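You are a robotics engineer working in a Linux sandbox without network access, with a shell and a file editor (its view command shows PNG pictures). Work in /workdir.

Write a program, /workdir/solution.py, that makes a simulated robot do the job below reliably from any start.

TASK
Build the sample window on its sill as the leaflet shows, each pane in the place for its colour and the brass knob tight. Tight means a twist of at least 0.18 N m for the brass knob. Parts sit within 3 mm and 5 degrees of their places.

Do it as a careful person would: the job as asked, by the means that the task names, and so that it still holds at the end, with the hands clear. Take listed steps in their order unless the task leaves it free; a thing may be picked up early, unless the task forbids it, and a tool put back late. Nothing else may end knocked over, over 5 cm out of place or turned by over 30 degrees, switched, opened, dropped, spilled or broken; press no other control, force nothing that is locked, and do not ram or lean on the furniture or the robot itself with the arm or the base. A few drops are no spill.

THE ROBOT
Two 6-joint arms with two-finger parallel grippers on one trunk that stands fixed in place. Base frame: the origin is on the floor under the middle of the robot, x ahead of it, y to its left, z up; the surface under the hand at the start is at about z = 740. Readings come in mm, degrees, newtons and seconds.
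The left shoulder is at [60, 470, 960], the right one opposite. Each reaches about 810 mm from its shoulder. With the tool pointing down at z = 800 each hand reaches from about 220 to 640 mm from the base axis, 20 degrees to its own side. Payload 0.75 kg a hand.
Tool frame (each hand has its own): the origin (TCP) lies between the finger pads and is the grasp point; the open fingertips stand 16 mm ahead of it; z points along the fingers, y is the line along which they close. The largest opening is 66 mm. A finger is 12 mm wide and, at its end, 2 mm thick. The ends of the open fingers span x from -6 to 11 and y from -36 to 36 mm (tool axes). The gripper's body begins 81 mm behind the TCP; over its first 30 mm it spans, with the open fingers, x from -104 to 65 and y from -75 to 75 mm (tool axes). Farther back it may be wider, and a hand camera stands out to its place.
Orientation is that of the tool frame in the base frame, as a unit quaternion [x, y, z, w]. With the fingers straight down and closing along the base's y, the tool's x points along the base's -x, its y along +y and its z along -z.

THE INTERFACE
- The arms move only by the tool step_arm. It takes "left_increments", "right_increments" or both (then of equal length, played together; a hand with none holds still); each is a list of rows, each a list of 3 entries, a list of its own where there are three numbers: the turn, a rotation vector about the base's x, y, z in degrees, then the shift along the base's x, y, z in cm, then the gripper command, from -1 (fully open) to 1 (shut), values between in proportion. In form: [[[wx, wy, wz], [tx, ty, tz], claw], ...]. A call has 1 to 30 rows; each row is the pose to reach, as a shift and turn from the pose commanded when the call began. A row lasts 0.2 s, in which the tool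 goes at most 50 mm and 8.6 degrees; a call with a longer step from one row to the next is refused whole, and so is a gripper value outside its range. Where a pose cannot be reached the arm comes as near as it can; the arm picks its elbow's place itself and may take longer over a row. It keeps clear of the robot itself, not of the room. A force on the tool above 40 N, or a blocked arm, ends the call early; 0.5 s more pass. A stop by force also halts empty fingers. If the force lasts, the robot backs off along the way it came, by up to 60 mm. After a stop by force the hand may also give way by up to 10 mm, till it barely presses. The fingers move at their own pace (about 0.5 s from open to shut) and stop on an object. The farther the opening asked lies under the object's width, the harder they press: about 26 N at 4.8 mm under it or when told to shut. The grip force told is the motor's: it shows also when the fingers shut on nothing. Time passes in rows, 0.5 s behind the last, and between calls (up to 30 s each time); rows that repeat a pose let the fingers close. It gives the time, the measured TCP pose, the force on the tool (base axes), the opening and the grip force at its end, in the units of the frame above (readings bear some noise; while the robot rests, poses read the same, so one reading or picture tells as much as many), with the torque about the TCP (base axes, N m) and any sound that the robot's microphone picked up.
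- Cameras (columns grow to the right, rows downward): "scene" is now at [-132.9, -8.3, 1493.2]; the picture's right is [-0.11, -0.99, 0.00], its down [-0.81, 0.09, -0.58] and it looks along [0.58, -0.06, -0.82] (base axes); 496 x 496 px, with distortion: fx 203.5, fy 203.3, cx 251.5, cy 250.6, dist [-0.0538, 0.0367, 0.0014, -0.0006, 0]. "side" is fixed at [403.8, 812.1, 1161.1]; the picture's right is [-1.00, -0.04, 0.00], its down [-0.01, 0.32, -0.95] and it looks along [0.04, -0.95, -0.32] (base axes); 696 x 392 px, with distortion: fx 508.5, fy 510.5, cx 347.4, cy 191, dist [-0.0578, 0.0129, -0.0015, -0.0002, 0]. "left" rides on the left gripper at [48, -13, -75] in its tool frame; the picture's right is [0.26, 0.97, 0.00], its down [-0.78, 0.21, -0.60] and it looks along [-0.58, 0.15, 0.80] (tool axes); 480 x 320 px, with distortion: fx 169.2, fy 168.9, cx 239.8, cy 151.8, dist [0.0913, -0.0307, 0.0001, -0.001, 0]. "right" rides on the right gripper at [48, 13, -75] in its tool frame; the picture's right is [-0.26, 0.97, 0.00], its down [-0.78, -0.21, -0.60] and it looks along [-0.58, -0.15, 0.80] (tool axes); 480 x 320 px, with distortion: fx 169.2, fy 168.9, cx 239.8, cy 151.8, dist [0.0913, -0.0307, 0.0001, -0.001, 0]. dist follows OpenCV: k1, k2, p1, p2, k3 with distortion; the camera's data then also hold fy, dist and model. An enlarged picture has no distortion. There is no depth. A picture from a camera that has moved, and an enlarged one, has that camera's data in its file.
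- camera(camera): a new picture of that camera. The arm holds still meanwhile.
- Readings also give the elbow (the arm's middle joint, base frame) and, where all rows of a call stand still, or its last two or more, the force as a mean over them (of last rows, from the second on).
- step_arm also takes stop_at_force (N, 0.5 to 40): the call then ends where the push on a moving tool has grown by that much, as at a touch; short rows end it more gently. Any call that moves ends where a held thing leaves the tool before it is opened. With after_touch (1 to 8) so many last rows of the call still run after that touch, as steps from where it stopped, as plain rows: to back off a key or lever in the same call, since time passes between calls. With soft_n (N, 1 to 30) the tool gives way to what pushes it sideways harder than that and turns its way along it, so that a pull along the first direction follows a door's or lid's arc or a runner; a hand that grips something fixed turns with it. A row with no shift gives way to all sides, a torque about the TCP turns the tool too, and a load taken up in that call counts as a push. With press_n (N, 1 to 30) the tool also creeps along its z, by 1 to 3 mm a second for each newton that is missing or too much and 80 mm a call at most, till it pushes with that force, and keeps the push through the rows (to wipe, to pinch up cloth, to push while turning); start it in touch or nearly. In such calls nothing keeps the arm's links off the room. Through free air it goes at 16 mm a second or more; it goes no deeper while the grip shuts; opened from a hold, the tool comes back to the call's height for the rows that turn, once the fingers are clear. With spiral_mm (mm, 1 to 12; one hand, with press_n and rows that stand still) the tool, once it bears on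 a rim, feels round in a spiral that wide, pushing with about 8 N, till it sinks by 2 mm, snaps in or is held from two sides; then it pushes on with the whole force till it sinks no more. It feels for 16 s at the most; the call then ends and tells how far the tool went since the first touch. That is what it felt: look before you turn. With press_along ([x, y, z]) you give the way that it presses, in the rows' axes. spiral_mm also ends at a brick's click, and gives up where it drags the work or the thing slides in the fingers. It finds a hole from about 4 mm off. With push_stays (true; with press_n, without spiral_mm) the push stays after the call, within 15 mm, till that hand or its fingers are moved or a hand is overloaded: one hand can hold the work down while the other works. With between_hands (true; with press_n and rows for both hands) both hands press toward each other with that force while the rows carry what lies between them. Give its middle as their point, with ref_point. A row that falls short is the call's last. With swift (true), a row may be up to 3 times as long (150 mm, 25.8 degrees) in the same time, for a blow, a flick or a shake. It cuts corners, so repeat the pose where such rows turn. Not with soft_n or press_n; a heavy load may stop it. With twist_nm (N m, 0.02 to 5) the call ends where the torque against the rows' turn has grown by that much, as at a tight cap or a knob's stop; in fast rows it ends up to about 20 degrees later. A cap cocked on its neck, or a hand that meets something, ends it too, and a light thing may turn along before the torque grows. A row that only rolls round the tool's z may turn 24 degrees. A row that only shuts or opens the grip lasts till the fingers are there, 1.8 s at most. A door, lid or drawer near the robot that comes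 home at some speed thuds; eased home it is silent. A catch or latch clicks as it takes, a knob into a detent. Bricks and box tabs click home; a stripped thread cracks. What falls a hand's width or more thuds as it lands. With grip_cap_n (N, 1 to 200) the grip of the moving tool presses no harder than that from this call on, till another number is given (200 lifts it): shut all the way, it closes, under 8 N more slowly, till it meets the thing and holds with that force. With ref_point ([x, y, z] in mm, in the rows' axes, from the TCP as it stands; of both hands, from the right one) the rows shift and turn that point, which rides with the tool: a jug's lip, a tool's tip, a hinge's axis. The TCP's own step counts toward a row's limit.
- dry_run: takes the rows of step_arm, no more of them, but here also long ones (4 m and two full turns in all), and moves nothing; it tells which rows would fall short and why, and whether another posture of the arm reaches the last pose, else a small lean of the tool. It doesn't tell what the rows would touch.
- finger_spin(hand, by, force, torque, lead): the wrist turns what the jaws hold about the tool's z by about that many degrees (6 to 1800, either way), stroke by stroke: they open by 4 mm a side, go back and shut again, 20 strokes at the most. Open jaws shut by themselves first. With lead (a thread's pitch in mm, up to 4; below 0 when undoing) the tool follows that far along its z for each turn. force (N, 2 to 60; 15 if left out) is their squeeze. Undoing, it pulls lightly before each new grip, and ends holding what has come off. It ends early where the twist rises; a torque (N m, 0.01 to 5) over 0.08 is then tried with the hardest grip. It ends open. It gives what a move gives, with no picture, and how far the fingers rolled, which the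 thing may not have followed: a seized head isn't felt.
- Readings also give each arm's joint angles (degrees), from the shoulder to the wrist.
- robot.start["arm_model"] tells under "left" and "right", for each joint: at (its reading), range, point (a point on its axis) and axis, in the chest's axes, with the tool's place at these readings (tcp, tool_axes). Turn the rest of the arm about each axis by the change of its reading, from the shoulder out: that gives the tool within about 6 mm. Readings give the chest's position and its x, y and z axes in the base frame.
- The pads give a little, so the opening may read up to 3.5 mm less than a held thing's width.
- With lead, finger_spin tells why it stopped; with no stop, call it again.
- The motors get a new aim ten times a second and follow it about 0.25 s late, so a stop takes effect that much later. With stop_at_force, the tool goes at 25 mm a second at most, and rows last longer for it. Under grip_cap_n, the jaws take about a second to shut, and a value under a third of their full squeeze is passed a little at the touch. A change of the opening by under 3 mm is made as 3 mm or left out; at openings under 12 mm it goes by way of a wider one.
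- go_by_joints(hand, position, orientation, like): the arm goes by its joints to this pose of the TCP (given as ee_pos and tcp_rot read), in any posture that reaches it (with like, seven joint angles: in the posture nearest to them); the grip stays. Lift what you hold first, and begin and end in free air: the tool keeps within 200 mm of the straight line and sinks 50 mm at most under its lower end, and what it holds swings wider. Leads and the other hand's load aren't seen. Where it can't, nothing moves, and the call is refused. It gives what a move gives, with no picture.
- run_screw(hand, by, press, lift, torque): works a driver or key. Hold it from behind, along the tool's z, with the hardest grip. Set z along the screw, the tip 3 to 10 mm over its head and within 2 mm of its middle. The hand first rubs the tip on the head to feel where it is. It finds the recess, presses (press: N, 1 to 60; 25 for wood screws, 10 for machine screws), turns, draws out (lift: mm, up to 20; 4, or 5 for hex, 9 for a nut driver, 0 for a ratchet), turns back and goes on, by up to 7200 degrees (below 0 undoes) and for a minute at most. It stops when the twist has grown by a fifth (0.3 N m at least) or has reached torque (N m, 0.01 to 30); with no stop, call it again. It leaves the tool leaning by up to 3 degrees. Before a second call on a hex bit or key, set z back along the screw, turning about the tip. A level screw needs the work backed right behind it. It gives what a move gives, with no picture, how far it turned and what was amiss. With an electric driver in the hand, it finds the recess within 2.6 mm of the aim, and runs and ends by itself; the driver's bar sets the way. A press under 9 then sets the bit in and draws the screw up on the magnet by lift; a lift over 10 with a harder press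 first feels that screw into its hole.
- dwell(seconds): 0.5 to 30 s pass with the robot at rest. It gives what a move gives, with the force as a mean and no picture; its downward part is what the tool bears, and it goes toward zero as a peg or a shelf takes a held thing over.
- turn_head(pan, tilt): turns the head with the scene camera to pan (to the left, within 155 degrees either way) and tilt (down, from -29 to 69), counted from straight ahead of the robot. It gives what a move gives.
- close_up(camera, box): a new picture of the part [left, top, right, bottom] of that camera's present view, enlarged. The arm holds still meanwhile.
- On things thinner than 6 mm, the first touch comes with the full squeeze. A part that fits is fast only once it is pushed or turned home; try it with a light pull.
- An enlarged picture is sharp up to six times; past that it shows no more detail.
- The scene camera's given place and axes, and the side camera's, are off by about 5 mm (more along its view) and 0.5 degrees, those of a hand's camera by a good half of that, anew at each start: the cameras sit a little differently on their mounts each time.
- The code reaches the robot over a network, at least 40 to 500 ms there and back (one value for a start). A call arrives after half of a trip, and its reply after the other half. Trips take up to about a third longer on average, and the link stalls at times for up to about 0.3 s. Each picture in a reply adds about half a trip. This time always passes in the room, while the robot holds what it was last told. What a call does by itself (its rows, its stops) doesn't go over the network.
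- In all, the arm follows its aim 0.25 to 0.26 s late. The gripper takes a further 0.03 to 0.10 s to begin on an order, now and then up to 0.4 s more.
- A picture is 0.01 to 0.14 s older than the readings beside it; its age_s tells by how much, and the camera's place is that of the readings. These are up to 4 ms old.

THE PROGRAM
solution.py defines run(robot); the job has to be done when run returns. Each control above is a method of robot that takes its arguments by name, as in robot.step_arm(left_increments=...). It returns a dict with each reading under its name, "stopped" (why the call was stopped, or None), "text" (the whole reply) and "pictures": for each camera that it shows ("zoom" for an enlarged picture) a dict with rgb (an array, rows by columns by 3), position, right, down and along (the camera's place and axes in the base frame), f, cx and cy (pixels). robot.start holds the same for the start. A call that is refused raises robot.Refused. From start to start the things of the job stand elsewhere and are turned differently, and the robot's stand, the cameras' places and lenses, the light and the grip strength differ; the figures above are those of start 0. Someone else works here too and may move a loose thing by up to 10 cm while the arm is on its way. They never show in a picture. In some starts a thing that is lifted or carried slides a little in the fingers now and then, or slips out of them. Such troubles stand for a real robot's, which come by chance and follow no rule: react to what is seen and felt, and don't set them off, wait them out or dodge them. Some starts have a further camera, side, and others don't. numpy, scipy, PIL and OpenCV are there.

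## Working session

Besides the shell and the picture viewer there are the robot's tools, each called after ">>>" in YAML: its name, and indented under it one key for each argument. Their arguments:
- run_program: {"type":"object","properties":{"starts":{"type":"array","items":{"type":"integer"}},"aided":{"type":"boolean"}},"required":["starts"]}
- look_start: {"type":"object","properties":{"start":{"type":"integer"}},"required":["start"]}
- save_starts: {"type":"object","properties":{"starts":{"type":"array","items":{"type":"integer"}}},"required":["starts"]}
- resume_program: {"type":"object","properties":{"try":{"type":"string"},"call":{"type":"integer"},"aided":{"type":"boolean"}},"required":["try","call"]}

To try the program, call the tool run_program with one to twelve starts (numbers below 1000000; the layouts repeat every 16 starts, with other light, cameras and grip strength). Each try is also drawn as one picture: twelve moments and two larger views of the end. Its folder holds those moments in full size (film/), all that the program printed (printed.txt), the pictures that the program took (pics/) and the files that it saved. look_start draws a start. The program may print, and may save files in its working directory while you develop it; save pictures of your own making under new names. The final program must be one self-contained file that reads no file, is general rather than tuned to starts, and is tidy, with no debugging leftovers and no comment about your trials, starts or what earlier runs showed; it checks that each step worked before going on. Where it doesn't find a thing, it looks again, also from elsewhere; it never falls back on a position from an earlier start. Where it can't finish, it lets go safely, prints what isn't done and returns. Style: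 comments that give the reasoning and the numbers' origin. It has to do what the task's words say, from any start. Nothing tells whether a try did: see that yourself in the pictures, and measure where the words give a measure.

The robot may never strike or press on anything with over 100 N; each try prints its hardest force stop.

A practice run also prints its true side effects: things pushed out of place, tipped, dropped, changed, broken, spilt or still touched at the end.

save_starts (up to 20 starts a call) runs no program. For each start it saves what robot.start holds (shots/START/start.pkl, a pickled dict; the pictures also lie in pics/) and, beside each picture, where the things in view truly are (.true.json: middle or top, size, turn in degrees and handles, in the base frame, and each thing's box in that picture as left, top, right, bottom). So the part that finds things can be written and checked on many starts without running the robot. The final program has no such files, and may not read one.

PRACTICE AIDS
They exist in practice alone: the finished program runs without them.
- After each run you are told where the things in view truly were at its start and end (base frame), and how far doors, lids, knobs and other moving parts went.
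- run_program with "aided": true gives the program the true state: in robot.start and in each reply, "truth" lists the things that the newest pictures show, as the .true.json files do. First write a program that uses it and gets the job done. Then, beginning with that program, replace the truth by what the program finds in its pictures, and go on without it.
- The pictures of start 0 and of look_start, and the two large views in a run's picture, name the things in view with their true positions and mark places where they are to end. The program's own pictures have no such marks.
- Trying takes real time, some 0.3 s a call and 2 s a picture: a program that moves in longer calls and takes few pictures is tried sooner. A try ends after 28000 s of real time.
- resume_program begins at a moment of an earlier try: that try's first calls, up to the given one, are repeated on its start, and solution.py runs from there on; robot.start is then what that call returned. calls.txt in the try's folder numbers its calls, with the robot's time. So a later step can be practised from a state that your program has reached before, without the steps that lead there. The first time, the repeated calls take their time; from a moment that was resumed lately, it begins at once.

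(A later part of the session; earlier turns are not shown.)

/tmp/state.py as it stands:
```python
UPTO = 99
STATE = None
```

```bash
cd /workdir && ls -la . src dev && wc -l src/*.py && cat dev/mk.sh dev/build.sh dev/t_a.py
```

```text
.:
total 144
drwxr-xr-x  9 agent agent   4096 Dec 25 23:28 .
drwxr-xr-x 22 root  root    4096 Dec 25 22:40 ..
drwxr-xr-x  2 agent agent   4096 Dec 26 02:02 __pycache__
drwxr-xr-x  2 agent agent   4096 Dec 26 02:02 dev
drwxr-xr-x  2 agent agent   4096 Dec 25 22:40 pics
drwxr-xr-x 39 agent agent   4096 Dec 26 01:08 runs
drwxr-xr-x 18 agent agent   4096 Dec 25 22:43 shots
-rw-r--r--  1 agent agent 110185 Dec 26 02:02 solution.py
drwxr-xr-x  2 agent agent   4096 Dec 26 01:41 src
drwxr-xr-x  3 agent agent   4096 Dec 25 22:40 start0

dev:
total 120
drwxr-xr-x 2 agent agent 4096 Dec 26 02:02 .
drwxr-xr-x 9 agent agent 4096 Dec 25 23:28 ..
-rw-r--r-- 1 agent agent 3031 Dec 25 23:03 arm0.py
-rwxr-xr-x 1 agent agent  150 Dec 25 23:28 build.sh
-rw-r--r-- 1 agent agent 5048 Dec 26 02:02 devtools.py
-rw-r--r-- 1 agent agent 1594 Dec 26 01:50 findtest.py
-rw-r--r-- 1 agent agent  325 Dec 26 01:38 fitsurv.py
-rw-r--r-- 1 agent agent 2599 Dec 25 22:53 geo.py
-rw-r--r-- 1 agent agent 1023 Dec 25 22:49 kin.py
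-rw-r--r-- 1 agent agent 2722 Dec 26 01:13 layouts.py
-rw-r--r-- 1 agent agent  452 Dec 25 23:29 lib.py
-rw-r--r-- 1 agent agent  235 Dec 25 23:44 looks.py
-rwxr-xr-x 1 agent agent  428 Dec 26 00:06 mk.sh
-rw-r--r-- 1 agent agent  625 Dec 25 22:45 mont.py
-rw-r--r-- 1 agent agent 3189 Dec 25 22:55 off.py
-rwxr-xr-x 1 agent agent   82 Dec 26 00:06 p.sh
-rw-r--r-- 1 agent agent 3161 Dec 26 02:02 plantest.py
-rw-r--r-- 1 agent agent  257 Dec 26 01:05 surv.py
-rw-r--r-- 1 agent agent  525 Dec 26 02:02 t_a.py
-rw-r--r-- 1 agent agent 1513 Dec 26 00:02 t_b.py
-rw-r--r-- 1 agent agent 2619 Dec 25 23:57 t_c.py
-rw-r--r-- 1 agent agent 2845 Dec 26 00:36 t_k.py
-rw-r--r-- 1 agent agent 2721 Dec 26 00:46 t_k2.py
-rw-r--r-- 1 agent agent 3631 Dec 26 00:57 t_k3.py
-rw-r--r-- 1 agent agent 3073 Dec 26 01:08 t_k4.py
-rw-r--r-- 1 agent agent 1076 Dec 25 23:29 t_survey.py
-rw-r--r-- 1 agent agent 8189 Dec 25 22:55 vis0.py
-rw-r--r-- 1 agent agent 1951 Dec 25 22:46 x0.py

src:
total 124
drwxr-xr-x 2 agent agent  4096 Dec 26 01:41 .
drwxr-xr-x 9 agent agent  4096 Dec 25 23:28 ..
-rw-r--r-- 1 agent agent  4873 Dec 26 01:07 a_base.py
-rw-r--r-- 1 agent agent  7390 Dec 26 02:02 b_shapes.py
-rw-r--r-- 1 agent agent 10174 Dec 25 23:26 c_edges.py
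-rw-r--r-- 1 agent agent 10271 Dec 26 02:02 d_world.py
-rw-r--r-- 1 agent agent 10067 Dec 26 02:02 e_rig.py
-rw-r--r-- 1 agent agent 13823 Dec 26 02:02 f_find.py
-rw-r--r-- 1 agent agent 23903 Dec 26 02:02 g_plan.py
-rw-r--r-- 1 agent agent 21366 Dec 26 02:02 h_job.py
   141 src/a_base.py
   138 src/b_shapes.py
   183 src/c_edges.py
   193 src/d_world.py
   190 src/e_rig.py
   226 src/f_find.py
   410 src/g_plan.py
   431 src/h_job.py
  1912 total
#!/bin/bash
# usage: mk.sh tail upto [state.pkl]
cd /workdir; python3 - "$2" "$3" > /tmp/state.py <<'P'
import sys,zlib,base64,pickle
print('UPTO =',sys.argv[1])
if sys.argv[2]:
    b=open(sys.argv[2],'rb').read(); print('STATE =',repr(base64.b64encode(zlib.compress(b)).decode())); print('call',pickle.loads(b)['call'],file=sys.stderr)
else: print('STATE = None')
P
dev/build.sh dev/devtools.py dev/layouts.py /tmp/state.py $1
#!/bin/bash
# usage: build.sh tail-file...
cd /workdir; cat src/[a-y]_*.py "$@" > solution.py; python3 -m py_compile solution.py && wc -l solution.py

import traceback
def run(robot):
    tap = Tap(robot); TAP[0] = tap
    try:
        if STATE: job = load_state(tap, STATE)
        else:
            job = Job(tap); job.wake(); job.at = 0
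        for k, step in enumerate(job.steps()):
            if k < job.at: continue
            if k >= UPTO: break
            job.at = k; save_state(job, tap, '%02d' % k); job.attempt(*step)
        save_state(job, tap, 'end')
    except Exception: traceback.print_exc(file=__import__('sys').stdout)
    dump(tap); print('\n' * 3000)
```

```bash
cd /workdir && cat src/h_job.py
```

```text
# ---------------------------------------------------------------- the job

LOOSE = ('rail', *BARS, 'knob')
TIGHT = .18  # N m, from the task
# Hand poses from which its camera sees what the deck or the window hides from the head.
LOOKOUTS = [(hand, pointing((x, y * side, 1010), heading * DEG * side, tilt * DEG))
            for x, y, heading, tilt in ((270, 250, -90, 0), (450, 330, -50, 10), (330, 330, 15, 0)) for hand, side in SIDES.items()]


def corners_of(world, name):
    return apply(world.pose(name), np.vstack([s.corners for s in SHAPES[PARTS[name]]]))


class Job:
    """Takes the leaflet's steps, looking before and after each."""

    def __init__(self, robot):
        self.robot, self.rig = robot, Rig(robot)
        self.world = self.rig.world
        self.planner, self.finder = Planner(self.world), Finder(self.world)
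        self.seated, self.homes, self.tight = {}, {}, False

    # ------------------------------------------------------------ getting about and looking

    def go(self, hand, pose):
        corners = self.planner.path(hand, pose)
        if corners is None:
            raise Setback(f'the {hand} arm has no free way')
        self.rig.travel(hand, corners)

    def park(self, hand):
        if norm(gap(self.world.pose(hand), PARKED[hand])[:3]) > 40:
            self.go(hand, PARKED[hand])

    def tiles(self):
        """Three close-ups of the head that together show the table."""
        return self.rig.shots(*[('scene', [(x, y + dy, z) for x, z in ((200, TABLE), (740, TABLE), (680, 950))
                                           for dy in (-220, 220)]) for y in (380, 0, -380)])

    def wake(self):
        """Lifts both arms, parks them out of the head's view, and finds the table and all on it."""
        rig, world = self.rig, self.world
        for hand in SIDES:
            low = 1090 - world.pose(hand)[2, 3]
            rig.play(hand, [rig.aim[hand] - np.eye(6)[1] * np.clip(low / 400, 0, 20 * DEG)])
        for hand in SIDES:
            rig.jump(hand, PARKED[hand])
        rig.read(self.robot.turn_head(pan=0, tilt=48))
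        world.scene_camera = camera_pose(self.robot.camera(camera='scene')['pictures']['scene'])
        pictures = self.tiles() + [rig.shoot('scene')]
        self.finder.table(pictures)
        self.finder.find(sorted(OBSTACLES), pictures)
        self.finder.find(('sill', *LOADS, *LOOSE), pictures[:3])
        world.absorb(rig.shots(('left',), ('right',)))

    def missing(self):
        return [name for name in PARTS if name not in self.world.carrier and name not in OBSTACLES]

    def survey(self):
        """Checks the places of the loose parts, and looks for missing ones, also with the hands."""
        for hand in SIDES:
            self.park(hand)
        pictures = self.tiles()
        self.world.absorb(pictures)
        for name in LOOSE:
            if self.world.carrier.get(name, 'sill') is None:
                self.finder.stayed(name, pictures)
        self.hunt(pictures)

    def hunt(self, pictures):
        self.finder.find([n for n in self.missing() if PARTS[n] in STANDING], pictures)
        for hand, pose in LOOKOUTS:
            if self.missing() and not self.world.held(hand) and self.planner.path(hand, pose):
                self.go(hand, pose)
                pictures = self.rig.shots((hand,))
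                self.world.absorb(pictures)
                self.finder.find([n for n in self.missing() if PARTS[n] in STANDING], pictures)
                self.park(hand)

    def absorb(self, pictures, name, slack, about=np.eye(4)):
        """Fits the estimate to pictures, and gives the share of a part's edges that are where it says.

        If they match poorly, it is tried again on the guess that the part has shifted by about slack.
        """
        world = self.world
        before = world.snapshot()
        count, share = world.absorb(pictures).get(name, (0, 0))
        if count and share < .7:
            after = world.snapshot()
            world.restore(before)
            world.loosen(name, slack, about)
            points, better = world.absorb(pictures).get(name, (0, 0))
            if better > share + .12 and points > count / 2:
                print('   SHIFTED', name, share, better, gap(after['relative'][name], world.relative[name]) / spread(1, 1))
                return better
            world.restore(after)
        return share

    def watch(self, hand, name, points=None):
        """Pictures of a part by the head and a hand; close on some points if they are given."""
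        whole = corners_of(self.world, name)
        return self.rig.shots(('scene', whole, 30), (hand,), (hand, whole if points is None else points, 20))

    def follow(self, hand, pictures, slip):
        """Refits the pose of a held part, which may have slid and turned between the pads."""
        name = self.world.held(hand)
        pads = inv(self.world.relative[name]) @ frame((0, 0, PAD))
        self.world.loosen(name, spread(slip, slip), pads)
        return self.absorb(pictures, name, spread((5, .3, 5), (.5, 7, .5)), pads)

    # ------------------------------------------------------------ taking, passing and laying down

    def clasp(self, hand, name, grip):
        """Comes to a part, makes sure that it is still there, and shuts the fingers on it."""
        rig, world = self.rig, self.world
        rig.grip(hand, grip.width + 2 * LEEWAY, 3)
        self.go(hand, backed(world.pose(name) @ grip.pose, BACK))
        for back, tolerance in ((22, 4), (0, 1.5)):
            pictures = self.watch(hand, name, apply(world.pose(name) @ grip.pose, [(0, y, PAD) for y in pm(grip.width)]))
            if world.carrier[name] in SIDES:
                share = self.follow(world.carrier[name], pictures, .2)
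            else:
                share = self.absorb(pictures, name, spread((4, 4, .3), (.5, .5, 4)))
            if world.carrier[name] is None and not self.finder.stayed(name, pictures[:2]) or share < .3:
                raise Setback(f'the {name} is not where it was')
            rig.reach(hand, backed(world.pose(name) @ grip.pose, back), [(0, 0, PAD)], tolerance)
        rig.grip(hand, 0, 6)
        print('   width', world.opening[hand], rig.reply[hand + '_gripper_force'], 'off', gap(world.pose(name) @ grip.pose, world.pose(hand)) / spread(1, 1))

    def take(self, hand, name, grip):
        """Clasps a part. The pads centre and square it; along them it keeps the place that it had."""
        world, giver = self.world, self.world.carrier[name]
        self.clasp(hand, name, grip)
        if abs(world.opening[hand] - grip.width + 1) > 3:
            raise Setback(f'the {name} is not between the fingers')
        off = gap(grip.pose, inv(world.pose(name)) @ world.pose(hand)) * (1, 0, 1, 0, 1, 0)
        world.put(name, hand, inv(grip.pose @ nudge(off)), spread(.05, .05))
        world.loosen(name, spread((1.5, .3, 1.5), (.5, 2, .5)), inv(world.relative[name]) @ frame((0, 0, PAD)))
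        if giver in SIDES:
            self.release(giver)
            self.park(giver)
        else:
            self.rig.slide(hand, raised(world.pose(hand), BACK), 4)
        self.follow(hand, self.watch(hand, name), .2)

    def release(self, hand):
        self.rig.grip(hand, self.world.opening[hand] + 2 * LET_GO + 1, 4)
        self.rig.slide(hand, backed(self.world.pose(hand), BACK), 6)

    def hand_over(self, giver, name, pose, grip):
        self.go(giver, pose @ inv(self.world.relative[name]))
        self.follow(giver, self.watch(giver, name), 1)
        self.take(OTHER[giver], name, grip)

    def lay_down(self, hand, name, pose):
        rig, world = self.rig, self.world
        self.go(hand, raised(pose, BACK) @ inv(world.relative[name]))
        for height, tolerance in ((12, 4), (2, 2)):
            self.follow(hand, self.watch(hand, name), .5)
            rig.reach(hand, raised(pose, height) @ inv(world.relative[name]), [world.relative[name][:3, 3]], tolerance, 4)
        rig.slide(hand, raised(pose, -1.5) @ inv(world.relative[name]), 1.5, False)
        off = gap(pose, world.pose(name))
        print('   laid', off / spread(1, 1))
        self.finder.stand(name, pose @ nudge(off * (1, 1, 0, 0, 0, 1)))
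        self.release(hand)
        self.absorb(self.watch(hand, name), name, spread((10, 10, 0), (0, 0, 10)))

    def swivel(self, name):
        """Turns a lying part to where a grip can reach it. False if that cannot be done either."""
        plan = self.planner.swivel(name)
        if plan:
            hand, grip, spin = plan
            self.park(OTHER[hand])
            self.clasp(hand, name, grip)
            self.finder.stand(name, self.world.pose(name) @ spin)
            self.release(hand)
            self.finder.stayed(name, self.watch(hand, name)[:2])
        return bool(plan)

    def draw_near(self, block):
        """Pulls a block nearer if a part in it is out of reach. False if there was nothing to do."""
        world, plan = self.world, self.planner.pull(block)
        if plan:
            name, hand, grip, shift = plan
            print('pull', block, shift)
            self.homes.setdefault(block, world.pose(block))
            self.park(OTHER[hand])
            self.clasp(hand, name, grip)
            self.shove(hand, block, shift)
            self.release(hand)
            self.absorb(self.watch(hand, block), block, spread((10, 10, 0), (0, 0, 8)))
            print('   pulled', gap(self.homes[block], world.pose(block)) / spread(1, 1))
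        return bool(plan)

    def shove(self, hand, block, shift):
        """Slides a block over the table; the soft arm lags, so a second stroke makes up for that."""
        world = self.world
        start = world.pose(hand)
        self.rig.slide(hand, frame(shift) @ start, 2.5, False)
        lag = (shift - (world.pose(hand) - start)[:3, 3]) * (1, 1, 0)
        self.rig.slide(hand, frame(shift + lag * min(1, 10 / norm(lag))) @ start, 2.5, False, frame(shift) @ start)
        world.relative[block] = frame((world.pose(hand) - start)[:3, 3] * (1, 1, 0)) @ world.relative[block]
        world.loosen(block, spread((4, 4, 0), (0, 0, 4)))

    def push_back(self, block):
        """Returns a block to within 25 mm of where it stood."""
        rig, world = self.rig, self.world
        for _ in range(3):
            shift = (self.homes[block] - world.pose(block))[:3, 3] * (1, 1, 0)
            plan = self.planner.push(block, shift) if norm(shift) > 25 else None
            print('push', shift, plan is not None)
            if plan is None:
                return
            hand, tool = plan[0], inv(world.pose(block)) @ plan[1]
            self.park(OTHER[hand])
            rig.grip(hand, FULL_OPENING, 3)
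            self.go(hand, backed(world.pose(block) @ tool, BACK))
            self.absorb(self.watch(hand, block), block, spread((10, 10, 0), (0, 0, 8)))
            rig.reach(hand, world.pose(block) @ tool, [(0, 0, TIP)], 2.5)
            self.shove(hand, block, shift)
            rig.slide(hand, backed(frame(-5 * unit(shift)) @ world.pose(hand), BACK), 4)
            self.absorb(self.watch(hand, block), block, spread((10, 10, 0), (0, 0, 8)))

    # ------------------------------------------------------------ building

    def seat(self, hand, name, seat):
        """Lines a held part up over its guides, sinks it as far as the hand can follow, and lets go."""
        rig, world = self.rig, self.world

        def tool(height):
            return raised(world.pose('sill') @ seat.relative, height) @ inv(world.relative[name])

        def off():
            """The leading points against the mouths of their guides, in the sill's axes."""
            return (apply(inv(world.pose('sill')) @ world.pose(name), seat.leading)
                    - apply(raised(seat.relative, seat.entry), seat.leading))

        def look(slip=.2):
            mouths = apply(raised(world.pose('sill') @ seat.relative, seat.entry), seat.leading)
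            share = self.follow(hand, rig.shots(('scene', corners_of(world, 'sill'), 0), ('scene', mouths, 50),
                                                (hand,), (hand, mouths, 25)), slip)
            print('      seen %.2f' % share, off().ravel(), 'tilt', gap(world.pose('sill') @ seat.relative, world.pose(name))[3:] / DEG,
                  'hand', gap(inv(held), inv(world.relative[name])) / spread(1, 1), rig.reply[hand + '_contact_force'])

        held = world.relative[name]
        self.go(hand, tool(seat.entry + HOVER))
        look(1.5)
        fall = self.planner.fall(hand, name, seat)
        rig.slide(hand, tool(seat.entry + 14))
        print('   q', world.joints[hand] / DEG, 'fall', fall)
        trim, swoops = np.zeros(6), 0
        for attempt in range(6):
            for k in range(10):
                height = 6 if swoops < 2 else 1.5
                swoops += 1
                trim += rig.swoop(hand, tool(seat.entry + height), trim, apply(world.relative[name], seat.leading)) / min(swoops, 6)
                print('     swoop', off().ravel())
                if height > 2:
                    look()
                elif (np.abs(off()[:, :2]) < seat.play * (1 + k / 8)).all() and off()[:, 2].max() < 2.8:
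                    break
            rig.dip(hand, off()[:, 2].mean() + seat.bite + 1)
            look(.5)
            if off()[:, 2].max() > -seat.bite:
                rig.dip(hand, 3)
                look(.5)
            if off()[:, 2].max() < -seat.bite:
                break
            print('   MISSED')
            rig.slide(hand, tool(seat.entry + 12), 4)
            look(1)
        else:
            raise Setback(f'the {name} does not go in')
        if fall < seat.entry - 16:
            rig.slide(hand, tool(seat.entry - 12), 1.5, False)
            look(.5)
        rig.slide(hand, tool(fall - 1), 3, False)
        look(.5)
        print('   let go at', off()[:, 2] + seat.entry)
        world.put(name, 'sill', seat.relative, spread((.7, .7, 2), .7))
        self.release(hand)
        share = self.absorb(self.watch(hand, name), name, spread((1, 1, 5 + fall / 2), (1, 5, 1)))
        left = gap(seat.relative, world.relative[name]) / spread(1, 1)
        print('   left', left, share, 'HUNG' if norm(left[:3]) > 2.2 or share < .4 else '')
        self.seated[name] = seat

    def fit(self, names, x, z):
        """Takes the handiest of these like parts to its place in the window."""
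        world = self.world
        names = [n for n in names if n not in self.seated and n in world.carrier]
        if not names:
            raise Setback('a part is not to be found')
        for _ in range(8):
            names = [n for n in names if world.carrier[n] in SIDES] or names
            routes = {n: r for n in names if (r := self.planner.route(n, seats_for(world.pose('sill'), n, x, z)))}
            if not routes:
                if not any(self.loosen_up(n) for n in names):
                    raise Setback(f'the {names[0]} is out of reach')
                continue
            name = min(routes, key=lambda n: routes[n][0])
            _, hand, grip, (act, *how) = routes[name]
            print(name, desc(hand, grip, world.pose(name)), act, 'cost %.1f' % routes[name][0])
            self.park(OTHER[hand])
            if world.carrier[name] != hand:
                self.take(hand, name, grip)
            if act == 'seat':
                return self.seat(hand, name, how[0])
            (self.hand_over if act == 'pass' else self.lay_down)(hand, name, *how)
        raise Setback(f'the {names[0]} finds no grip that serves')

    def loosen_up(self, name):
        """Does something that may bring a part within reach. False if nothing is left to try."""
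        carrier = self.world.carrier[name]
        if carrier in LOADS and self.draw_near(carrier):
            return True
        if carrier is None and name != 'knob' and not self.planner.starts(name, self.planner.room(name)) and self.swivel(name):
            return True
        self.planner.dare += 2
        return self.planner.dare <= 4

    def fetch(self, name):
        """Brings a loose part to the front if the built window would cut it off."""
        world = self.world
        while not self.planner.starts(name, self.planner.room(name)) and self.loosen_up(name):
            pass
        seats = [s for names, x, z in STEPS if name in names for s in seats_for(world.pose('sill'), name, x, z)]
        route = self.planner.fetch(name, seats)
        if route:
            _, hand, grip, (_, pose) = route
            print('fetch', name, desc(hand, grip, world.pose(name)), pose[:2, 3])
            self.park(OTHER[hand])
            if world.carrier[name] != hand:
                self.take(hand, name, grip)
            self.lay_down(hand, name, pose)

    def tighten(self):
        """Screws the knob down, stroke by stroke, till the twist has passed TIGHT and the pads slip."""
        rig, world = self.rig, self.world

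        def height():
            return apply(inv(world.pose('mullion')), world.pose('knob')[:3, 3])[2] - RAIL_TOP

        def tool(heading, sink=0):
            return frame(apply(world.pose('mullion'), (0, 0, RAIL_TOP + max(height(), 0) - sink))) @ turn('z', heading) @ grip.pose

        def swing(start, end, step, sink=0, **options):
            headings = np.linspace(start, end, int(abs(end - start) / (step * DEG)) + 2)[1:]
            return rig.glide(hand, [world.readings_for(hand, tool(h, sink)) for h in headings], **options)

        plan = self.planner.strokes(apply(world.pose('mullion'), (0, 0, RAIL_TOP)))
        if plan is None:
            raise Setback('the knob is out of reach on its stud')
        hand, grip, first, last = plan
        print('strokes', desc(hand, grip, np.eye(4)), (first - last) / DEG)
        self.park(OTHER[hand])
        rig.grip(hand, grip.width + 2 * LEEWAY, 3)
        self.go(hand, backed(tool(first), BACK))
        world.absorb(self.watch(hand, 'knob'))
        rig.reach(hand, backed(tool(first), 22), [(0, 0, PAD)], 4)
        turned = stops = slips = 0
        while turned < 12 * 360 * DEG:
            world.absorb(rig.shots(('scene', world.pose('knob')[:3, 3], 160), (hand, apply(world.pose('knob'), (0, 0, 12)), 30)))
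            home = height() < 1.5
            rig.reach(hand, tool(first), [(0, 0, PAD)], 1.2)
            rig.grip(hand, 0, 4)
            if abs(world.opening[hand] - grip.width + 1) > 3:
                raise Setback('the knob is not between the fingers')
            # The thread catches under a light push. Two stops at the task's twist show that it is
            # home; three more strokes then take it as far as the pads' friction can.
            whole = swing(first, last, 3, 1.5 if turned < 2 * np.pi else .3, free=False, **({'twist_nm': TIGHT} if stops < 2 else {}))
            axes = world.pose(hand)[:3, :3] @ grip.pose[:3, :3].T
            stroke = (first + .3 - np.arctan2(axes[1, 0], axes[0, 0])) % (2 * np.pi) - .3
            slips += stops >= 2
            stops += home and not whole
            turned += stroke
            print('   stroke %.0f turned %.2f height %.1f stops %d slips %d' % (stroke / DEG, turned / 2 / np.pi, height(), stops, slips), rig.reply[hand + '_gripper_force'])
            world.relative['knob'] = raised(world.relative['knob'], -np.clip(stroke / (2 * np.pi), 0, max(height(), 0)))
            world.loosen('knob', spread((.2, .2, .4), .2))
            world.loosen('mullion', spread(.05, .1))
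            rig.grip(hand, grip.width + 11, 3)
            if slips >= 3:
                break
            swing(first - stroke, first, 7)
        rig.slide(hand, backed(world.pose(hand), BACK), 6)
        world.absorb(self.watch(hand, 'knob'))
        print('   knob height', height())
        self.tight = slips >= 3 and height() < 1.5
        if not self.tight:
            raise Setback('the knob does not come tight')

    # ------------------------------------------------------------ the whole

    def back_off(self):
        """After a setback: frees empty fingers, and draws both hands away from what they were at."""
        for hand in SIDES:
            if not self.world.held(hand) and self.rig.claw[hand] == 1:
                self.rig.grip(hand, self.world.opening[hand] + 2 * LEEWAY)
            pose = self.world.pose(hand)
            if pose[2, 3] < 1020:
                self.rig.slide(hand, raised(pose, BACK) if self.world.held(hand) else backed(pose, BACK), 4)

    def attempt(self, step, *arguments):
        """Takes a step; after each setback, looks at all again and takes it anew."""
        for tries in range(5):
            try:
                if tries:
                    self.back_off()
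                    self.survey()
                step(*arguments)
                self.planner.dare = 0
                return
            except (Setback, self.robot.Refused) as setback:
                print('SETBACK', setback)
                reason = setback
        raise Setback(reason)

    def steps(self):
        yield self.hunt, []
        for name in LOOSE:
            yield self.fetch, name
        for block in LOADS:
            yield self.draw_near, block
        for step in STEPS:
            yield self.fit, *step
        yield self.tighten,
        for block in self.homes:
            yield self.push_back, block
        for hand in SIDES:
            yield self.park, hand
```

```bash
cd /workdir && cat src/a_base.py src/b_shapes.py src/d_world.py
```

```text
"""Builds the sample window: posts, lower panes, bars, upper panes, head rail, knob.

The parts fit within about half a millimetre, but the arms are soft and lie degrees away from
their readings. So one filter estimates the errors of arms and cameras together with the pose of
every part, from the parts' edges in close-ups, and each move is aimed through that estimate.
Lengths are mm and angles radians unless a name or comment says degrees.
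"""
import itertools

import cv2
import numpy as np
from scipy import ndimage
from scipy.spatial import ConvexHull
from scipy.spatial.transform import Rotation

# ---------------------------------------------------------------- rigid motions

DEG = np.pi / 180


def norm(v, axis=None):
    return np.linalg.norm(v, axis=axis)


def unit(v):
    return np.asarray(v, float) / norm(v)


def frame(place=(0, 0, 0), axes=None):
    pose = np.eye(4)
    pose[:3, 3] = place
    if axes is not None:
        pose[:3, :3] = axes
    return pose


def turn(axis, angle):
    pose = np.eye(4)
    i, j = {'x': (1, 2), 'y': (2, 0), 'z': (0, 1)}[axis]
    pose[i, i] = pose[j, j] = np.cos(angle)
    pose[j, i] = np.sin(angle)
    pose[i, j] = -pose[j, i]
    return pose


def inv(pose):
    return frame(-pose[:3, :3].T @ pose[:3, 3], pose[:3, :3].T)


def apply(pose, points):
    return np.asarray(points, float) @ pose[:3, :3].T + pose[:3, 3]


def raised(pose, height):
    return frame((0, 0, height)) @ pose


def backed(pose, distance):
    return pose @ frame((0, 0, -distance))


def nudge(step):
    """The pose for a shift and a rotation vector."""
    return frame(step[:3], cv2.Rodrigues(np.array(step[3:], float))[0])


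def gap(a, b):
    """Shift and rotation vector from pose a to pose b, in a's axes."""
    d = inv(a) @ b
    return np.r_[d[:3, 3], Rotation.from_matrix(d[:3, :3]).as_rotvec()]


def adjoint(pose):
    """Maps a small motion in the pose's own axes to the same motion about the base origin."""
    out = np.zeros((6, 6))
    out[:3, :3] = out[3:, 3:] = pose[:3, :3]
    out[:3, 3:] = np.cross(pose[:3, 3], pose[:3, :3].T).T
    return out


def spread(shift, degrees):
    """Six standard deviations from a shift and an angle, each one number or three."""
    return np.r_[np.ones(3) * shift, np.ones(3) * degrees * DEG]


# ---------------------------------------------------------------- the arms' kinematics

# Link lengths and ranges are those of robot.start["arm_model"], whose third joint is fixed. The
# elbow's and the wrist's ranges end here 7 or 8 degrees before they are straight.
SIDES = {'left': 1, 'right': -1}
OTHER = {'left': 'right', 'right': 'left'}
UPPER_ARM, FOREARM, HAND = (59.55, 0, 300), 300, 199.74
LOWEST = np.radians([-175, -104, 18, -175, 8, -175])
HIGHEST = np.radians([175, 70, 178, 175, 126, 175])
JOINT_AXES = 'zyyzyz'
JOINT_STEPS = [frame(p) for p in ((0, 0, 0), (0, 0, 0), UPPER_ARM, (0, 0, FOREARM), (0, 0, 0), (0, 0, 0))]
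TOOL_STEP = frame((0, 0, HAND))


def shoulder(hand):
    return np.array([60, 470 * SIDES[hand], 960.])


def chain(hand, q):
    """The frames behind each of the six joints, then the tool's."""
    pose, frames = frame(shoulder(hand)), []
    for step, axis, angle in zip(JOINT_STEPS, JOINT_AXES, q):
        pose = pose @ step @ turn(axis, angle)
        frames.append(pose)
    return frames + [pose @ TOOL_STEP]


def forward(hand, q):
    return chain(hand, q)[-1]


def inverse(hand, pose):
    """Joint angles (elbow up, wrist not flipped) for a tool pose or many; NaN where too far."""
    x, y, z = (pose[..., :3, 3] - HAND * pose[..., :3, 2] - shoulder(hand)).T
    upper, skew = norm(UPPER_ARM), np.arctan2(UPPER_ARM[0], UPPER_ARM[2])
    cosine = (x * x + y * y + z * z - upper ** 2 - FOREARM ** 2) / (2 * upper * FOREARM)
    bend, waist = np.arccos(np.where(np.abs(cosine) <= 1, cosine, np.nan)), np.arctan2(y, x)
    slope = np.arctan2(np.hypot(x, y), z) + bend - np.arctan2(FOREARM * np.sin(bend), upper + FOREARM * cosine)
    # The tool's axes along the base's, then along the forearm's, which slopes that far from upright.
    x, y, z = pose[..., 0, :3].T, pose[..., 1, :3].T, pose[..., 2, :3].T
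    x, y = np.cos(waist) * x + np.sin(waist) * y, np.cos(waist) * y - np.sin(waist) * x
    x, z = np.cos(slope) * x - np.sin(slope) * z, np.sin(slope) * x + np.cos(slope) * z
    return np.array([waist, slope - bend - skew, bend + skew, np.arctan2(y[2], x[2]),
                     np.arccos(np.clip(z[2], -1, 1)), np.arctan2(z[1], -z[0])]).T


def joint_room(q):
    """Angle left to the nearest end of a range, the stretched elbow or the straight wrist."""
    return np.nan_to_num(np.minimum(q - LOWEST, HIGHEST - q).min(-1), nan=-1)


def pointing(place, heading, tilt):
    """A tool pose that leans by tilt from straight down toward the heading."""
    return frame(place) @ turn('z', heading) @ turn('y', np.pi - tilt)


# ---------------------------------------------------------------- shapes

TABLE = 740
# Rough colours under even light; only the steps between neighbouring colours are compared.
COLOURS = {'table': (105, 103, 105), 'wood': (160, 110, 68), 'white': (215, 207, 203),
           'dark': (42, 42, 45), 'hole': (70, 45, 28), 'brass': (190, 150, 60),
           'robot': (45, 43, 43), 'finger': (40, 38, 38), 'unknown': (120, 115, 105),
           'bronze': (120, 65, 40), 'green': (50, 140, 70), 'frosted': (205, 200, 205),
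           'blue': (50, 85, 180), 'red': (180, 48, 50)}
OPACITY = {'bronze': .5, 'green': .5, 'frosted': .75, 'blue': .55}


class Solid:
    """A convex piece of one material, with its face planes and edges."""

    def __init__(self, corners, stuff):
        self.corners, self.stuff = np.array(corners, float), stuff
        hull = ConvexHull(self.corners)
        _, first = np.unique(np.round(hull.equations, 4) + 0., axis=0, return_index=True)
        self.planes = hull.equations[np.sort(first)]
        on = (np.abs(self.corners @ self.planes[:, :3].T + self.planes[:, 3]) < 1e-3).astype(int)
        self.edges = np.argwhere(np.triu(on @ on.T >= 2, 1))
        low, high = self.corners.min(0), self.corners.max(0)
        self.middle, self.half = (low + high) / 2, (high - low) / 2


def box(xs, ys, zs, stuff):
    return Solid(list(itertools.product(xs, ys, zs)), stuff)


def loft(sections, stuff):
    """A solid through rectangles, each given as (x range, y range, z)."""
    return Solid([(x, y, z) for xs, ys, z in sections for x in xs for y in ys], stuff)


def lathe(x, profile, stuff, sides=16):
    """A round solid about the vertical through x, from (radius, z) pairs."""
    mean = 2 / (1 + np.cos(np.pi / sides))
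    return Solid([(x + mean * r * np.cos(a), mean * r * np.sin(a), z)
                  for r, z in profile for a in np.arange(sides) * 2 * np.pi / sides], stuff)


def pm(size, middle=0):
    return middle - size, middle + size


# The parts' sizes were measured in close-ups. In every part x runs along the window's width,
# y through it and z up; a post's origin is its shoulder, the sill's and the blocks' their top.
PITCH, POST, TENON, GROOVE = 124, 147, 22, 3.15
DOWEL, STUD = 14, 30


def post(core, top):
    return [box(pm(13), (GROOVE, 12), (0, POST), 'white'), box(pm(13), (-12, -GROOVE), (0, POST), 'white'),
            box(core, pm(GROOVE), (0, POST), 'white'), top,
            loft([(pm(6), pm(7.5), 0), (pm(6), pm(7.5), 2 - TENON), (pm(4), pm(5.5), -TENON)], 'wood')]


SHAPES = {
    'sill': [box(pm(170), pm(50), (-30, -27), 'dark'), box(pm(165), pm(45), (-27, 0), 'wood'),
             box(pm(PITCH), pm(GROOVE), (-1, .02), 'hole')]
    + [box(pm(6.5, x), pm(8), (-1, .02), 'hole') for x in (-PITCH, 0, PITCH)],
    'post block': [box(pm(40), pm(105), (-28, 0), 'wood')],
    'pane block': [box(pm(65), pm(100), (-20, 0), 'wood')]
    + [box(pm(58), pm(3, y), (-1, .02), 'hole') for y in (-75, -25, 25, 75)],
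    'stile': post((-13, 6), lathe(0, [(4, POST), (4, POST + DOWEL - 2.7), (2.3, POST + DOWEL)], 'wood')),
    'mullion': post(pm(6), lathe(0, [(3, POST), (3, POST + STUD)], 'brass')),
    'bar': [box(pm(48.3), (3, 10), pm(8), 'white'), box(pm(48.3), (-10, -3), pm(8), 'white'),
            box(pm(48.3), pm(3), pm(4.5), 'white'),
            box((48.3, 55.5), pm(2.5), pm(4.5), 'wood'), box((-55.5, -48.3), pm(2.5), pm(4.5), 'wood')],
    'rail': [box(pm(145), pm(14), pm(9), 'white')]
    + [lathe(x, [(r, 8), (r, 9.02)], 'hole', 8) for x, r in ((-PITCH, 4.45), (0, 3.6), (PITCH, 4.45))],
    'knob': [lathe(0, [(10, 0), (10, 7.5)], 'brass'), lathe(0, [(13.7, 7.5), (13.7, 21.6), (10.8, 23.5)], 'brass')],
    'level': [box(pm(225), pm(11), (0, 52), 'red')],
    'leaflet': [loft([(pm(210), pm(96), 0), (pm(210), (73, 77), 245)], 'white')],
}
for tint in OPACITY:
    SHAPES[tint] = [loft([(pm(53), pm(2.5), -36), (pm(55.5), pm(2.5), -33.5),
                          (pm(55.5), pm(2.5), 33.5), (pm(53), pm(2.5), 36)], tint)]
TABLE_TOP = box((165, 1000), pm(750), (700, TABLE), 'table')
DECK = box((-300, 157), pm(700), (700, 883), 'robot')

# The gripper in its tool frame, measured in pictures of it; a finger's y counts from its pad.
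FINGER_TIP = [((-4.2, 5.85), (-.3, 1.1), 16), ((-18.5, 14), (3.6, 19.4), -25)]
FINGER_ROOT = [((-20, 15), (3.6, 20), -25), ((-28, 26), (4, 26), -36), ((-26, 22), (5, 27), -48),
               ((-20, 20), (7, 27), -72)]
FINGER_BOXES = [((-6, 7), (0, 3.5), (11, 16)), ((-8.5, 8.5), (0, 6.5), (4, 11)), ((-12, 10.5), (0, 11), (-6, 4)),
                ((-16, 13), (2, 16), (-16, -6)), ((-20, 16), (3, 20), (-26, -16)), ((-24, 20), (4, 23), (-30, -26)),
                ((-27, 24), (4, 25), (-34, -30)), ((-28, 26), (4, 27), (-48, -34)), ((-21, 21), (6, 27), (-72, -48))]
HAND_BODY = [box((-35, 28), pm(76), (-95, -69), 'robot'), box((-40, 25), pm(26), (-135, -95), 'robot'),
             box(pm(35), pm(35), (-225, -135), 'robot'), box((-112, -35), pm(26), (-137, -87), 'robot')]
LENS_BOX = {hand: box((25, 68), pm(16, -15 * side), (-98, -70), 'robot') for hand, side in SIDES.items()}
ARM_LINKS = {1: box((-30, 80), pm(32), (0, 320), 'robot'), 2: box(pm(32), pm(32), (-30, FOREARM), 'robot')}
FINGER_SOLIDS = [loft(FINGER_TIP, 'finger'), loft(FINGER_ROOT, 'robot')]
FINGER_BLOCKS = [box(*b, 'robot') for b in FINGER_BOXES]


def fingers(tool, opening, solids):
    """(pose, solid) of both fingers; the second is the mirror image of the first."""
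    pad = frame((0, opening / 2, 0))
    return [(pose, s) for pose in (tool @ pad, tool @ np.diag([1., -1, 1, 1]) @ pad) for s in solids]


class Boxes:
    """Oriented boxes, for clearance tests."""

    def __init__(self, middle, axes, half):
        self.middle, self.axes, self.half = middle, axes, half

    @classmethod
    def of(cls, pieces):
        pieces = [(pose, s) for pose, s in pieces if s.stuff != 'hole']
        return cls(np.array([apply(pose, s.middle) for pose, s in pieces]).reshape(-1, 3),
                   np.array([pose[:3, :3] for pose, _ in pieces]).reshape(-1, 3, 3),
                   np.array([s.half for _, s in pieces]).reshape(-1, 3))

    def at(self, pose):
        return Boxes(apply(pose, self.middle), pose[:3, :3] @ self.axes, self.half)

    def __add__(self, other):
        return Boxes(*(np.concatenate([getattr(self, k), getattr(other, k)]) for k in ('middle', 'axes', 'half')))

    def clearance(self, other, enough=40):
        """A lower bound of the distance (separating axes), negative if they overlap."""
        offset = other.middle[None] - self.middle[:, None]
        outside = np.abs(np.einsum('abi,bij->abj', offset, other.axes)) - other.half
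        i, j = np.nonzero(norm(np.maximum(outside, 0), 2) - norm(self.half, 1)[:, None] < enough)
        if not len(i):
            return enough
        a, b = self.axes[i].transpose(0, 2, 1), other.axes[j].transpose(0, 2, 1)
        u, v = a[:, :, None], b[:, None]
        across = (u[..., [1, 2, 0]] * v[..., [2, 0, 1]] - u[..., [2, 0, 1]] * v[..., [1, 2, 0]]).reshape(-1, 9, 3)
        ways = np.concatenate([a, b, across / np.maximum(norm(across, 2), 1e-3)[..., None]], 1)
        apart = (np.abs(ways @ offset[i, j][..., None]) - np.abs(ways @ self.axes[i]) @ self.half[i][..., None]
                 - np.abs(ways @ other.axes[j]) @ other.half[j][..., None])
        return min(enough, apart.max(1).min())


# ---------------------------------------------------------------- the estimate of robot and parts

# Errors of one arm and their size before any picture: where it stands, its joints' zeros, their
# give under gravity, their play (which changes with each move), and its camera's seat.
ARM_ERRORS = {'base': spread(4, .5), 'zero': np.full(6, 1.5 * DEG), 'flex': np.full(6, .4 * DEG),
              'play': np.full(6, .08 * DEG), 'mount': spread(3, .4)}
PARTS = {'sill': 'sill', 'post block': 'post block', 'pane block': 'pane block', 'mullion': 'mullion',
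         'near stile': 'stile', 'far stile': 'stile', 'first bar': 'bar', 'second bar': 'bar',
         'rail': 'rail', 'knob': 'knob', 'leaflet': 'leaflet', 'level': 'level', **{tint: tint for tint in OPACITY}}
STILES, BARS, OBSTACLES = ('far stile', 'near stile'), ('first bar', 'second bar'), {'leaflet', 'level'}


class World:
    """A Kalman filter over the robot's errors and the parts' poses.

    A part's pose is kept relative to its carrier: the table (None), a hand or another part.
    """

    def __init__(self):
        sizes = {'scene': spread(4, .5)}
        sizes.update({(hand, k): v for hand in SIDES for k, v in ARM_ERRORS.items()})
        self.errors = {key: np.zeros(6) for key in sizes}
        sizes.update({name: spread(1, 1) for name in PARTS})
        self.slot = {key: slice(6 * i, 6 * i + 6) for i, key in enumerate(sizes)}
        self.cov = np.diag(np.concatenate(list(sizes.values())) ** 2)
        self.carrier, self.relative, self.free_spots = {}, {}, []
        self.joints, self.opening, self.mount, self.scene_camera = {}, {}, {}, None
        self.table = box((330, 680), pm(480), (TABLE - 20, TABLE), 'table')  # within reach; measured later
        self.rng = np.random.default_rng(0)

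    def snapshot(self):
        return {key: getattr(self, key).copy() for key in ('errors', 'cov', 'carrier', 'relative')}

    def restore(self, snapshot):
        vars(self).update({key: value.copy() for key, value in snapshot.items()})

    def bent_chain(self, hand, q):
        """The arm's true frames at these readings, the joints' motions and gravity's levers."""
        frames = chain(hand, q)
        axes = np.array([f[:3, 'xyz'.index(a)] for f, a in zip(frames, JOINT_AXES)])
        pivots = np.array([f[:3, 3] for f in frames[:6]])
        levers = np.cross(axes, backed(frames[6], HAND / 2)[:3, 3] - pivots)[:, 2] / 500
        e = {k: self.errors[hand, k] for k in ARM_ERRORS}
        stand = frame(shoulder(hand)) @ nudge(e['base']) @ frame(-shoulder(hand))
        frames = [stand @ f for f in chain(hand, q + e['zero'] + e['play'] + e['flex'] * levers)]
        return frames, np.c_[np.cross(pivots, axes), axes].T, levers

    def locate(self, name, joints=None):
        """Pose of a hand or part, and its motion about the base origin per change of the state."""
        if name is None:
            return np.eye(4), np.zeros((6, len(self.cov)))
        if name in SIDES:
            frames, motions, levers = self.bent_chain(name, (joints or self.joints)[name])
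            slopes = np.zeros((6, len(self.cov)))
            slopes[:, self.slot[name, 'base']] = adjoint(frame(shoulder(name)))
            slopes[:, self.slot[name, 'zero']] = slopes[:, self.slot[name, 'play']] = motions
            slopes[:, self.slot[name, 'flex']] = motions * levers
            return frames[6], slopes
        pose, slopes = self.locate(self.carrier[name], joints)
        pose = pose @ self.relative[name]
        slopes[:, self.slot[name]] += adjoint(pose)
        return pose, slopes

    def camera(self, camera, joints=None):
        if camera == 'scene':
            key, (pose, slopes) = 'scene', self.locate(None)
            pose = self.scene_camera
        else:
            key, (pose, slopes) = (camera, 'mount'), self.locate(camera, joints)
            pose = pose @ self.mount[camera]
        pose = pose @ nudge(self.errors[key])
        slopes[:, self.slot[key]] += adjoint(pose)
        return pose, slopes

    def pose(self, name):
        return self.locate(name)[0]

    def doubt(self, name, against):
        """Standard deviations of a part's pose relative to another, in its own axes."""
        pose, slopes = self.locate(name)
        slopes = adjoint(inv(pose)) @ (slopes - self.locate(against)[1])
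        return np.sqrt(np.diag(slopes @ self.cov @ slopes.T))

    def readings_for(self, hand, pose):
        """The joint readings at which the tool truly has this pose; NaN if it is too far."""
        q = inverse(hand, pose)
        for _ in range(4):
            if np.isnan(q).any():
                break
            q = inverse(hand, pose @ inv(self.bent_chain(hand, q)[0][6]) @ forward(hand, q))
        return q

    def put(self, name, carrier, relative, sizes):
        """Starts a part's estimate afresh."""
        self.carrier[name], self.relative[name] = carrier, relative
        self.cov[self.slot[name]] = self.cov[:, self.slot[name]] = 0
        self.loosen(name, sizes)

    def load_of(self, carrier):
        return [name for name, its in self.carrier.items() if its == carrier]

    def forget(self, name):
        for part in self.load_of(name):
            self.forget(part)
        del self.carrier[name], self.relative[name]

    def loosen(self, name, sizes, about=np.eye(4)):
        """Adds doubt to a part's pose, about and along the axes of a frame in the part."""
        root = adjoint(about) * sizes
        self.cov[self.slot[name], self.slot[name]] += root @ root.T

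    def hand_to(self, name, carrier):
        """Changes a part's carrier and keeps what is known of its pose."""
        (pose, slopes), (base, base_slopes) = self.locate(name), self.locate(carrier)
        change = np.eye(len(self.cov))
        change[self.slot[name]] = adjoint(inv(pose)) @ (slopes - base_slopes)
        self.cov = change @ self.cov @ change.T
        self.carrier[name], self.relative[name] = carrier, inv(base) @ pose
        self.loosen(name, spread(.02, .01))

    def moved(self, hand, q):
        """Takes new joint readings; the farther the arm went, the less is known of its play."""
        if hand in self.joints:
            kept, slot = np.exp(-np.abs(q - self.joints[hand]).max() / (30 * DEG)), self.slot[hand, 'play']
            self.errors[hand, 'play'] *= kept
            self.cov[slot] *= kept
            self.cov[:, slot] *= kept
            self.cov[slot, slot] += np.diag(ARM_ERRORS['play'] ** 2 * (1 - kept ** 2))
        self.joints[hand] = q

    def held(self, hand):
        return next(iter(self.load_of(hand)), None)

    def pieces(self, names, joints=None):
        poses = {name: self.locate(name, joints)[0] for name in names}
        return [(name, pose, s) for name, pose in poses.items() for s in SHAPES[PARTS[name]]]

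    def scene(self, picture):
        """All that a picture may show, as (name, pose, solid)."""
        scene = [('table', np.eye(4), self.table), ('deck', np.eye(4), DECK)] + self.pieces(self.carrier, picture['joints'])
        for hand in SIDES:
            frames = self.bent_chain(hand, picture['joints'][hand])[0]
            own = hand == picture['camera']
            scene += [(hand if own and s.stuff == 'finger' else 'robot', pose, s)
                      for pose, s in fingers(frames[6], picture['opening'][hand], FINGER_SOLIDS)]
            if not own:
                scene += [('robot', frames[6], s) for s in HAND_BODY + [LENS_BOX[hand]]]
                scene += [('robot', frames[k], s) for k, s in ARM_LINKS.items()]
        return scene

    def measure(self, picture, names, root):
        """One picture's edge points as rows of the fit; root spans the present doubt."""
        camera, camera_slopes = self.camera(picture['camera'], picture['joints'])
        scene = self.scene(picture)
        edges = visible_edges(picture, camera, scene, names)
        if not len(edges['point']):
            return None
        owners, push = np.array([name for name, _, _ in scene])[edges['piece']], edge_slopes(picture, camera, edges)
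        slopes = -push @ camera_slopes
        for name in set(owners):
            slopes[owners == name] += push[owners == name] @ self.locate(name, picture['joints'])[1]
        # Points of one line share its error; the shapes themselves are good to some 0.15 mm.
        _, line, count = np.unique(edges['line'], return_inverse=True, return_counts=True)
        noise = np.hypot(.6, np.where(owners == picture['camera'], .6, .15) * norm(push[:, :3], 1))
        return (slopes, *edge_matches(picture, edges, norm(slopes @ root, 1)), count[line] ** -.5, noise, owners)

    def absorb(self, pictures, names=None):
        """Fits the state to the pictures. Gives, per part, its edge points and the share matched."""
        names = set(self.carrier) - OBSTACLES | set(SIDES) if names is None else set(names)
        root = np.linalg.cholesky(self.cov)
        unroot, total, doubt = np.linalg.inv(root), np.zeros(len(root)), root
        groups = [np.linalg.qr((self.camera(c)[1] @ root).T)[0] for c in sorted({p['camera'] for p in pictures})]
        groups += [np.linalg.qr(unroot[:, self.slot[name]])[0] for name in self.carrier if name in names]
        for attempt in range(6):
            rows = [r for r in (self.measure(p, names, doubt) for p in pictures) if r]
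            if not rows:
                return {}
            slopes, offsets, weights, share, noise, owners = (np.concatenate(c) for c in zip(*rows))
            fit = EdgeFit(slopes @ root, offsets, weights, share, noise, -total)
            step, information, matched = fit.solve(groups if attempt == 0 else [], self.rng)
            total += step
            change = root @ step
            for key in self.errors:
                self.errors[key] = self.errors[key] + change[self.slot[key]]
            for name in self.relative:
                self.relative[name] = self.relative[name] @ nudge(change[self.slot[name]])
            doubt = root @ np.linalg.cholesky(np.linalg.inv(information))
            if np.percentile(np.abs(fit.slopes @ step), 98) < 1.5:
                break
        self.cov = doubt @ doubt.T
        return {name: ((owners == name).sum(), matched[owners == name].mean()) for name in map(str, set(owners))}
```

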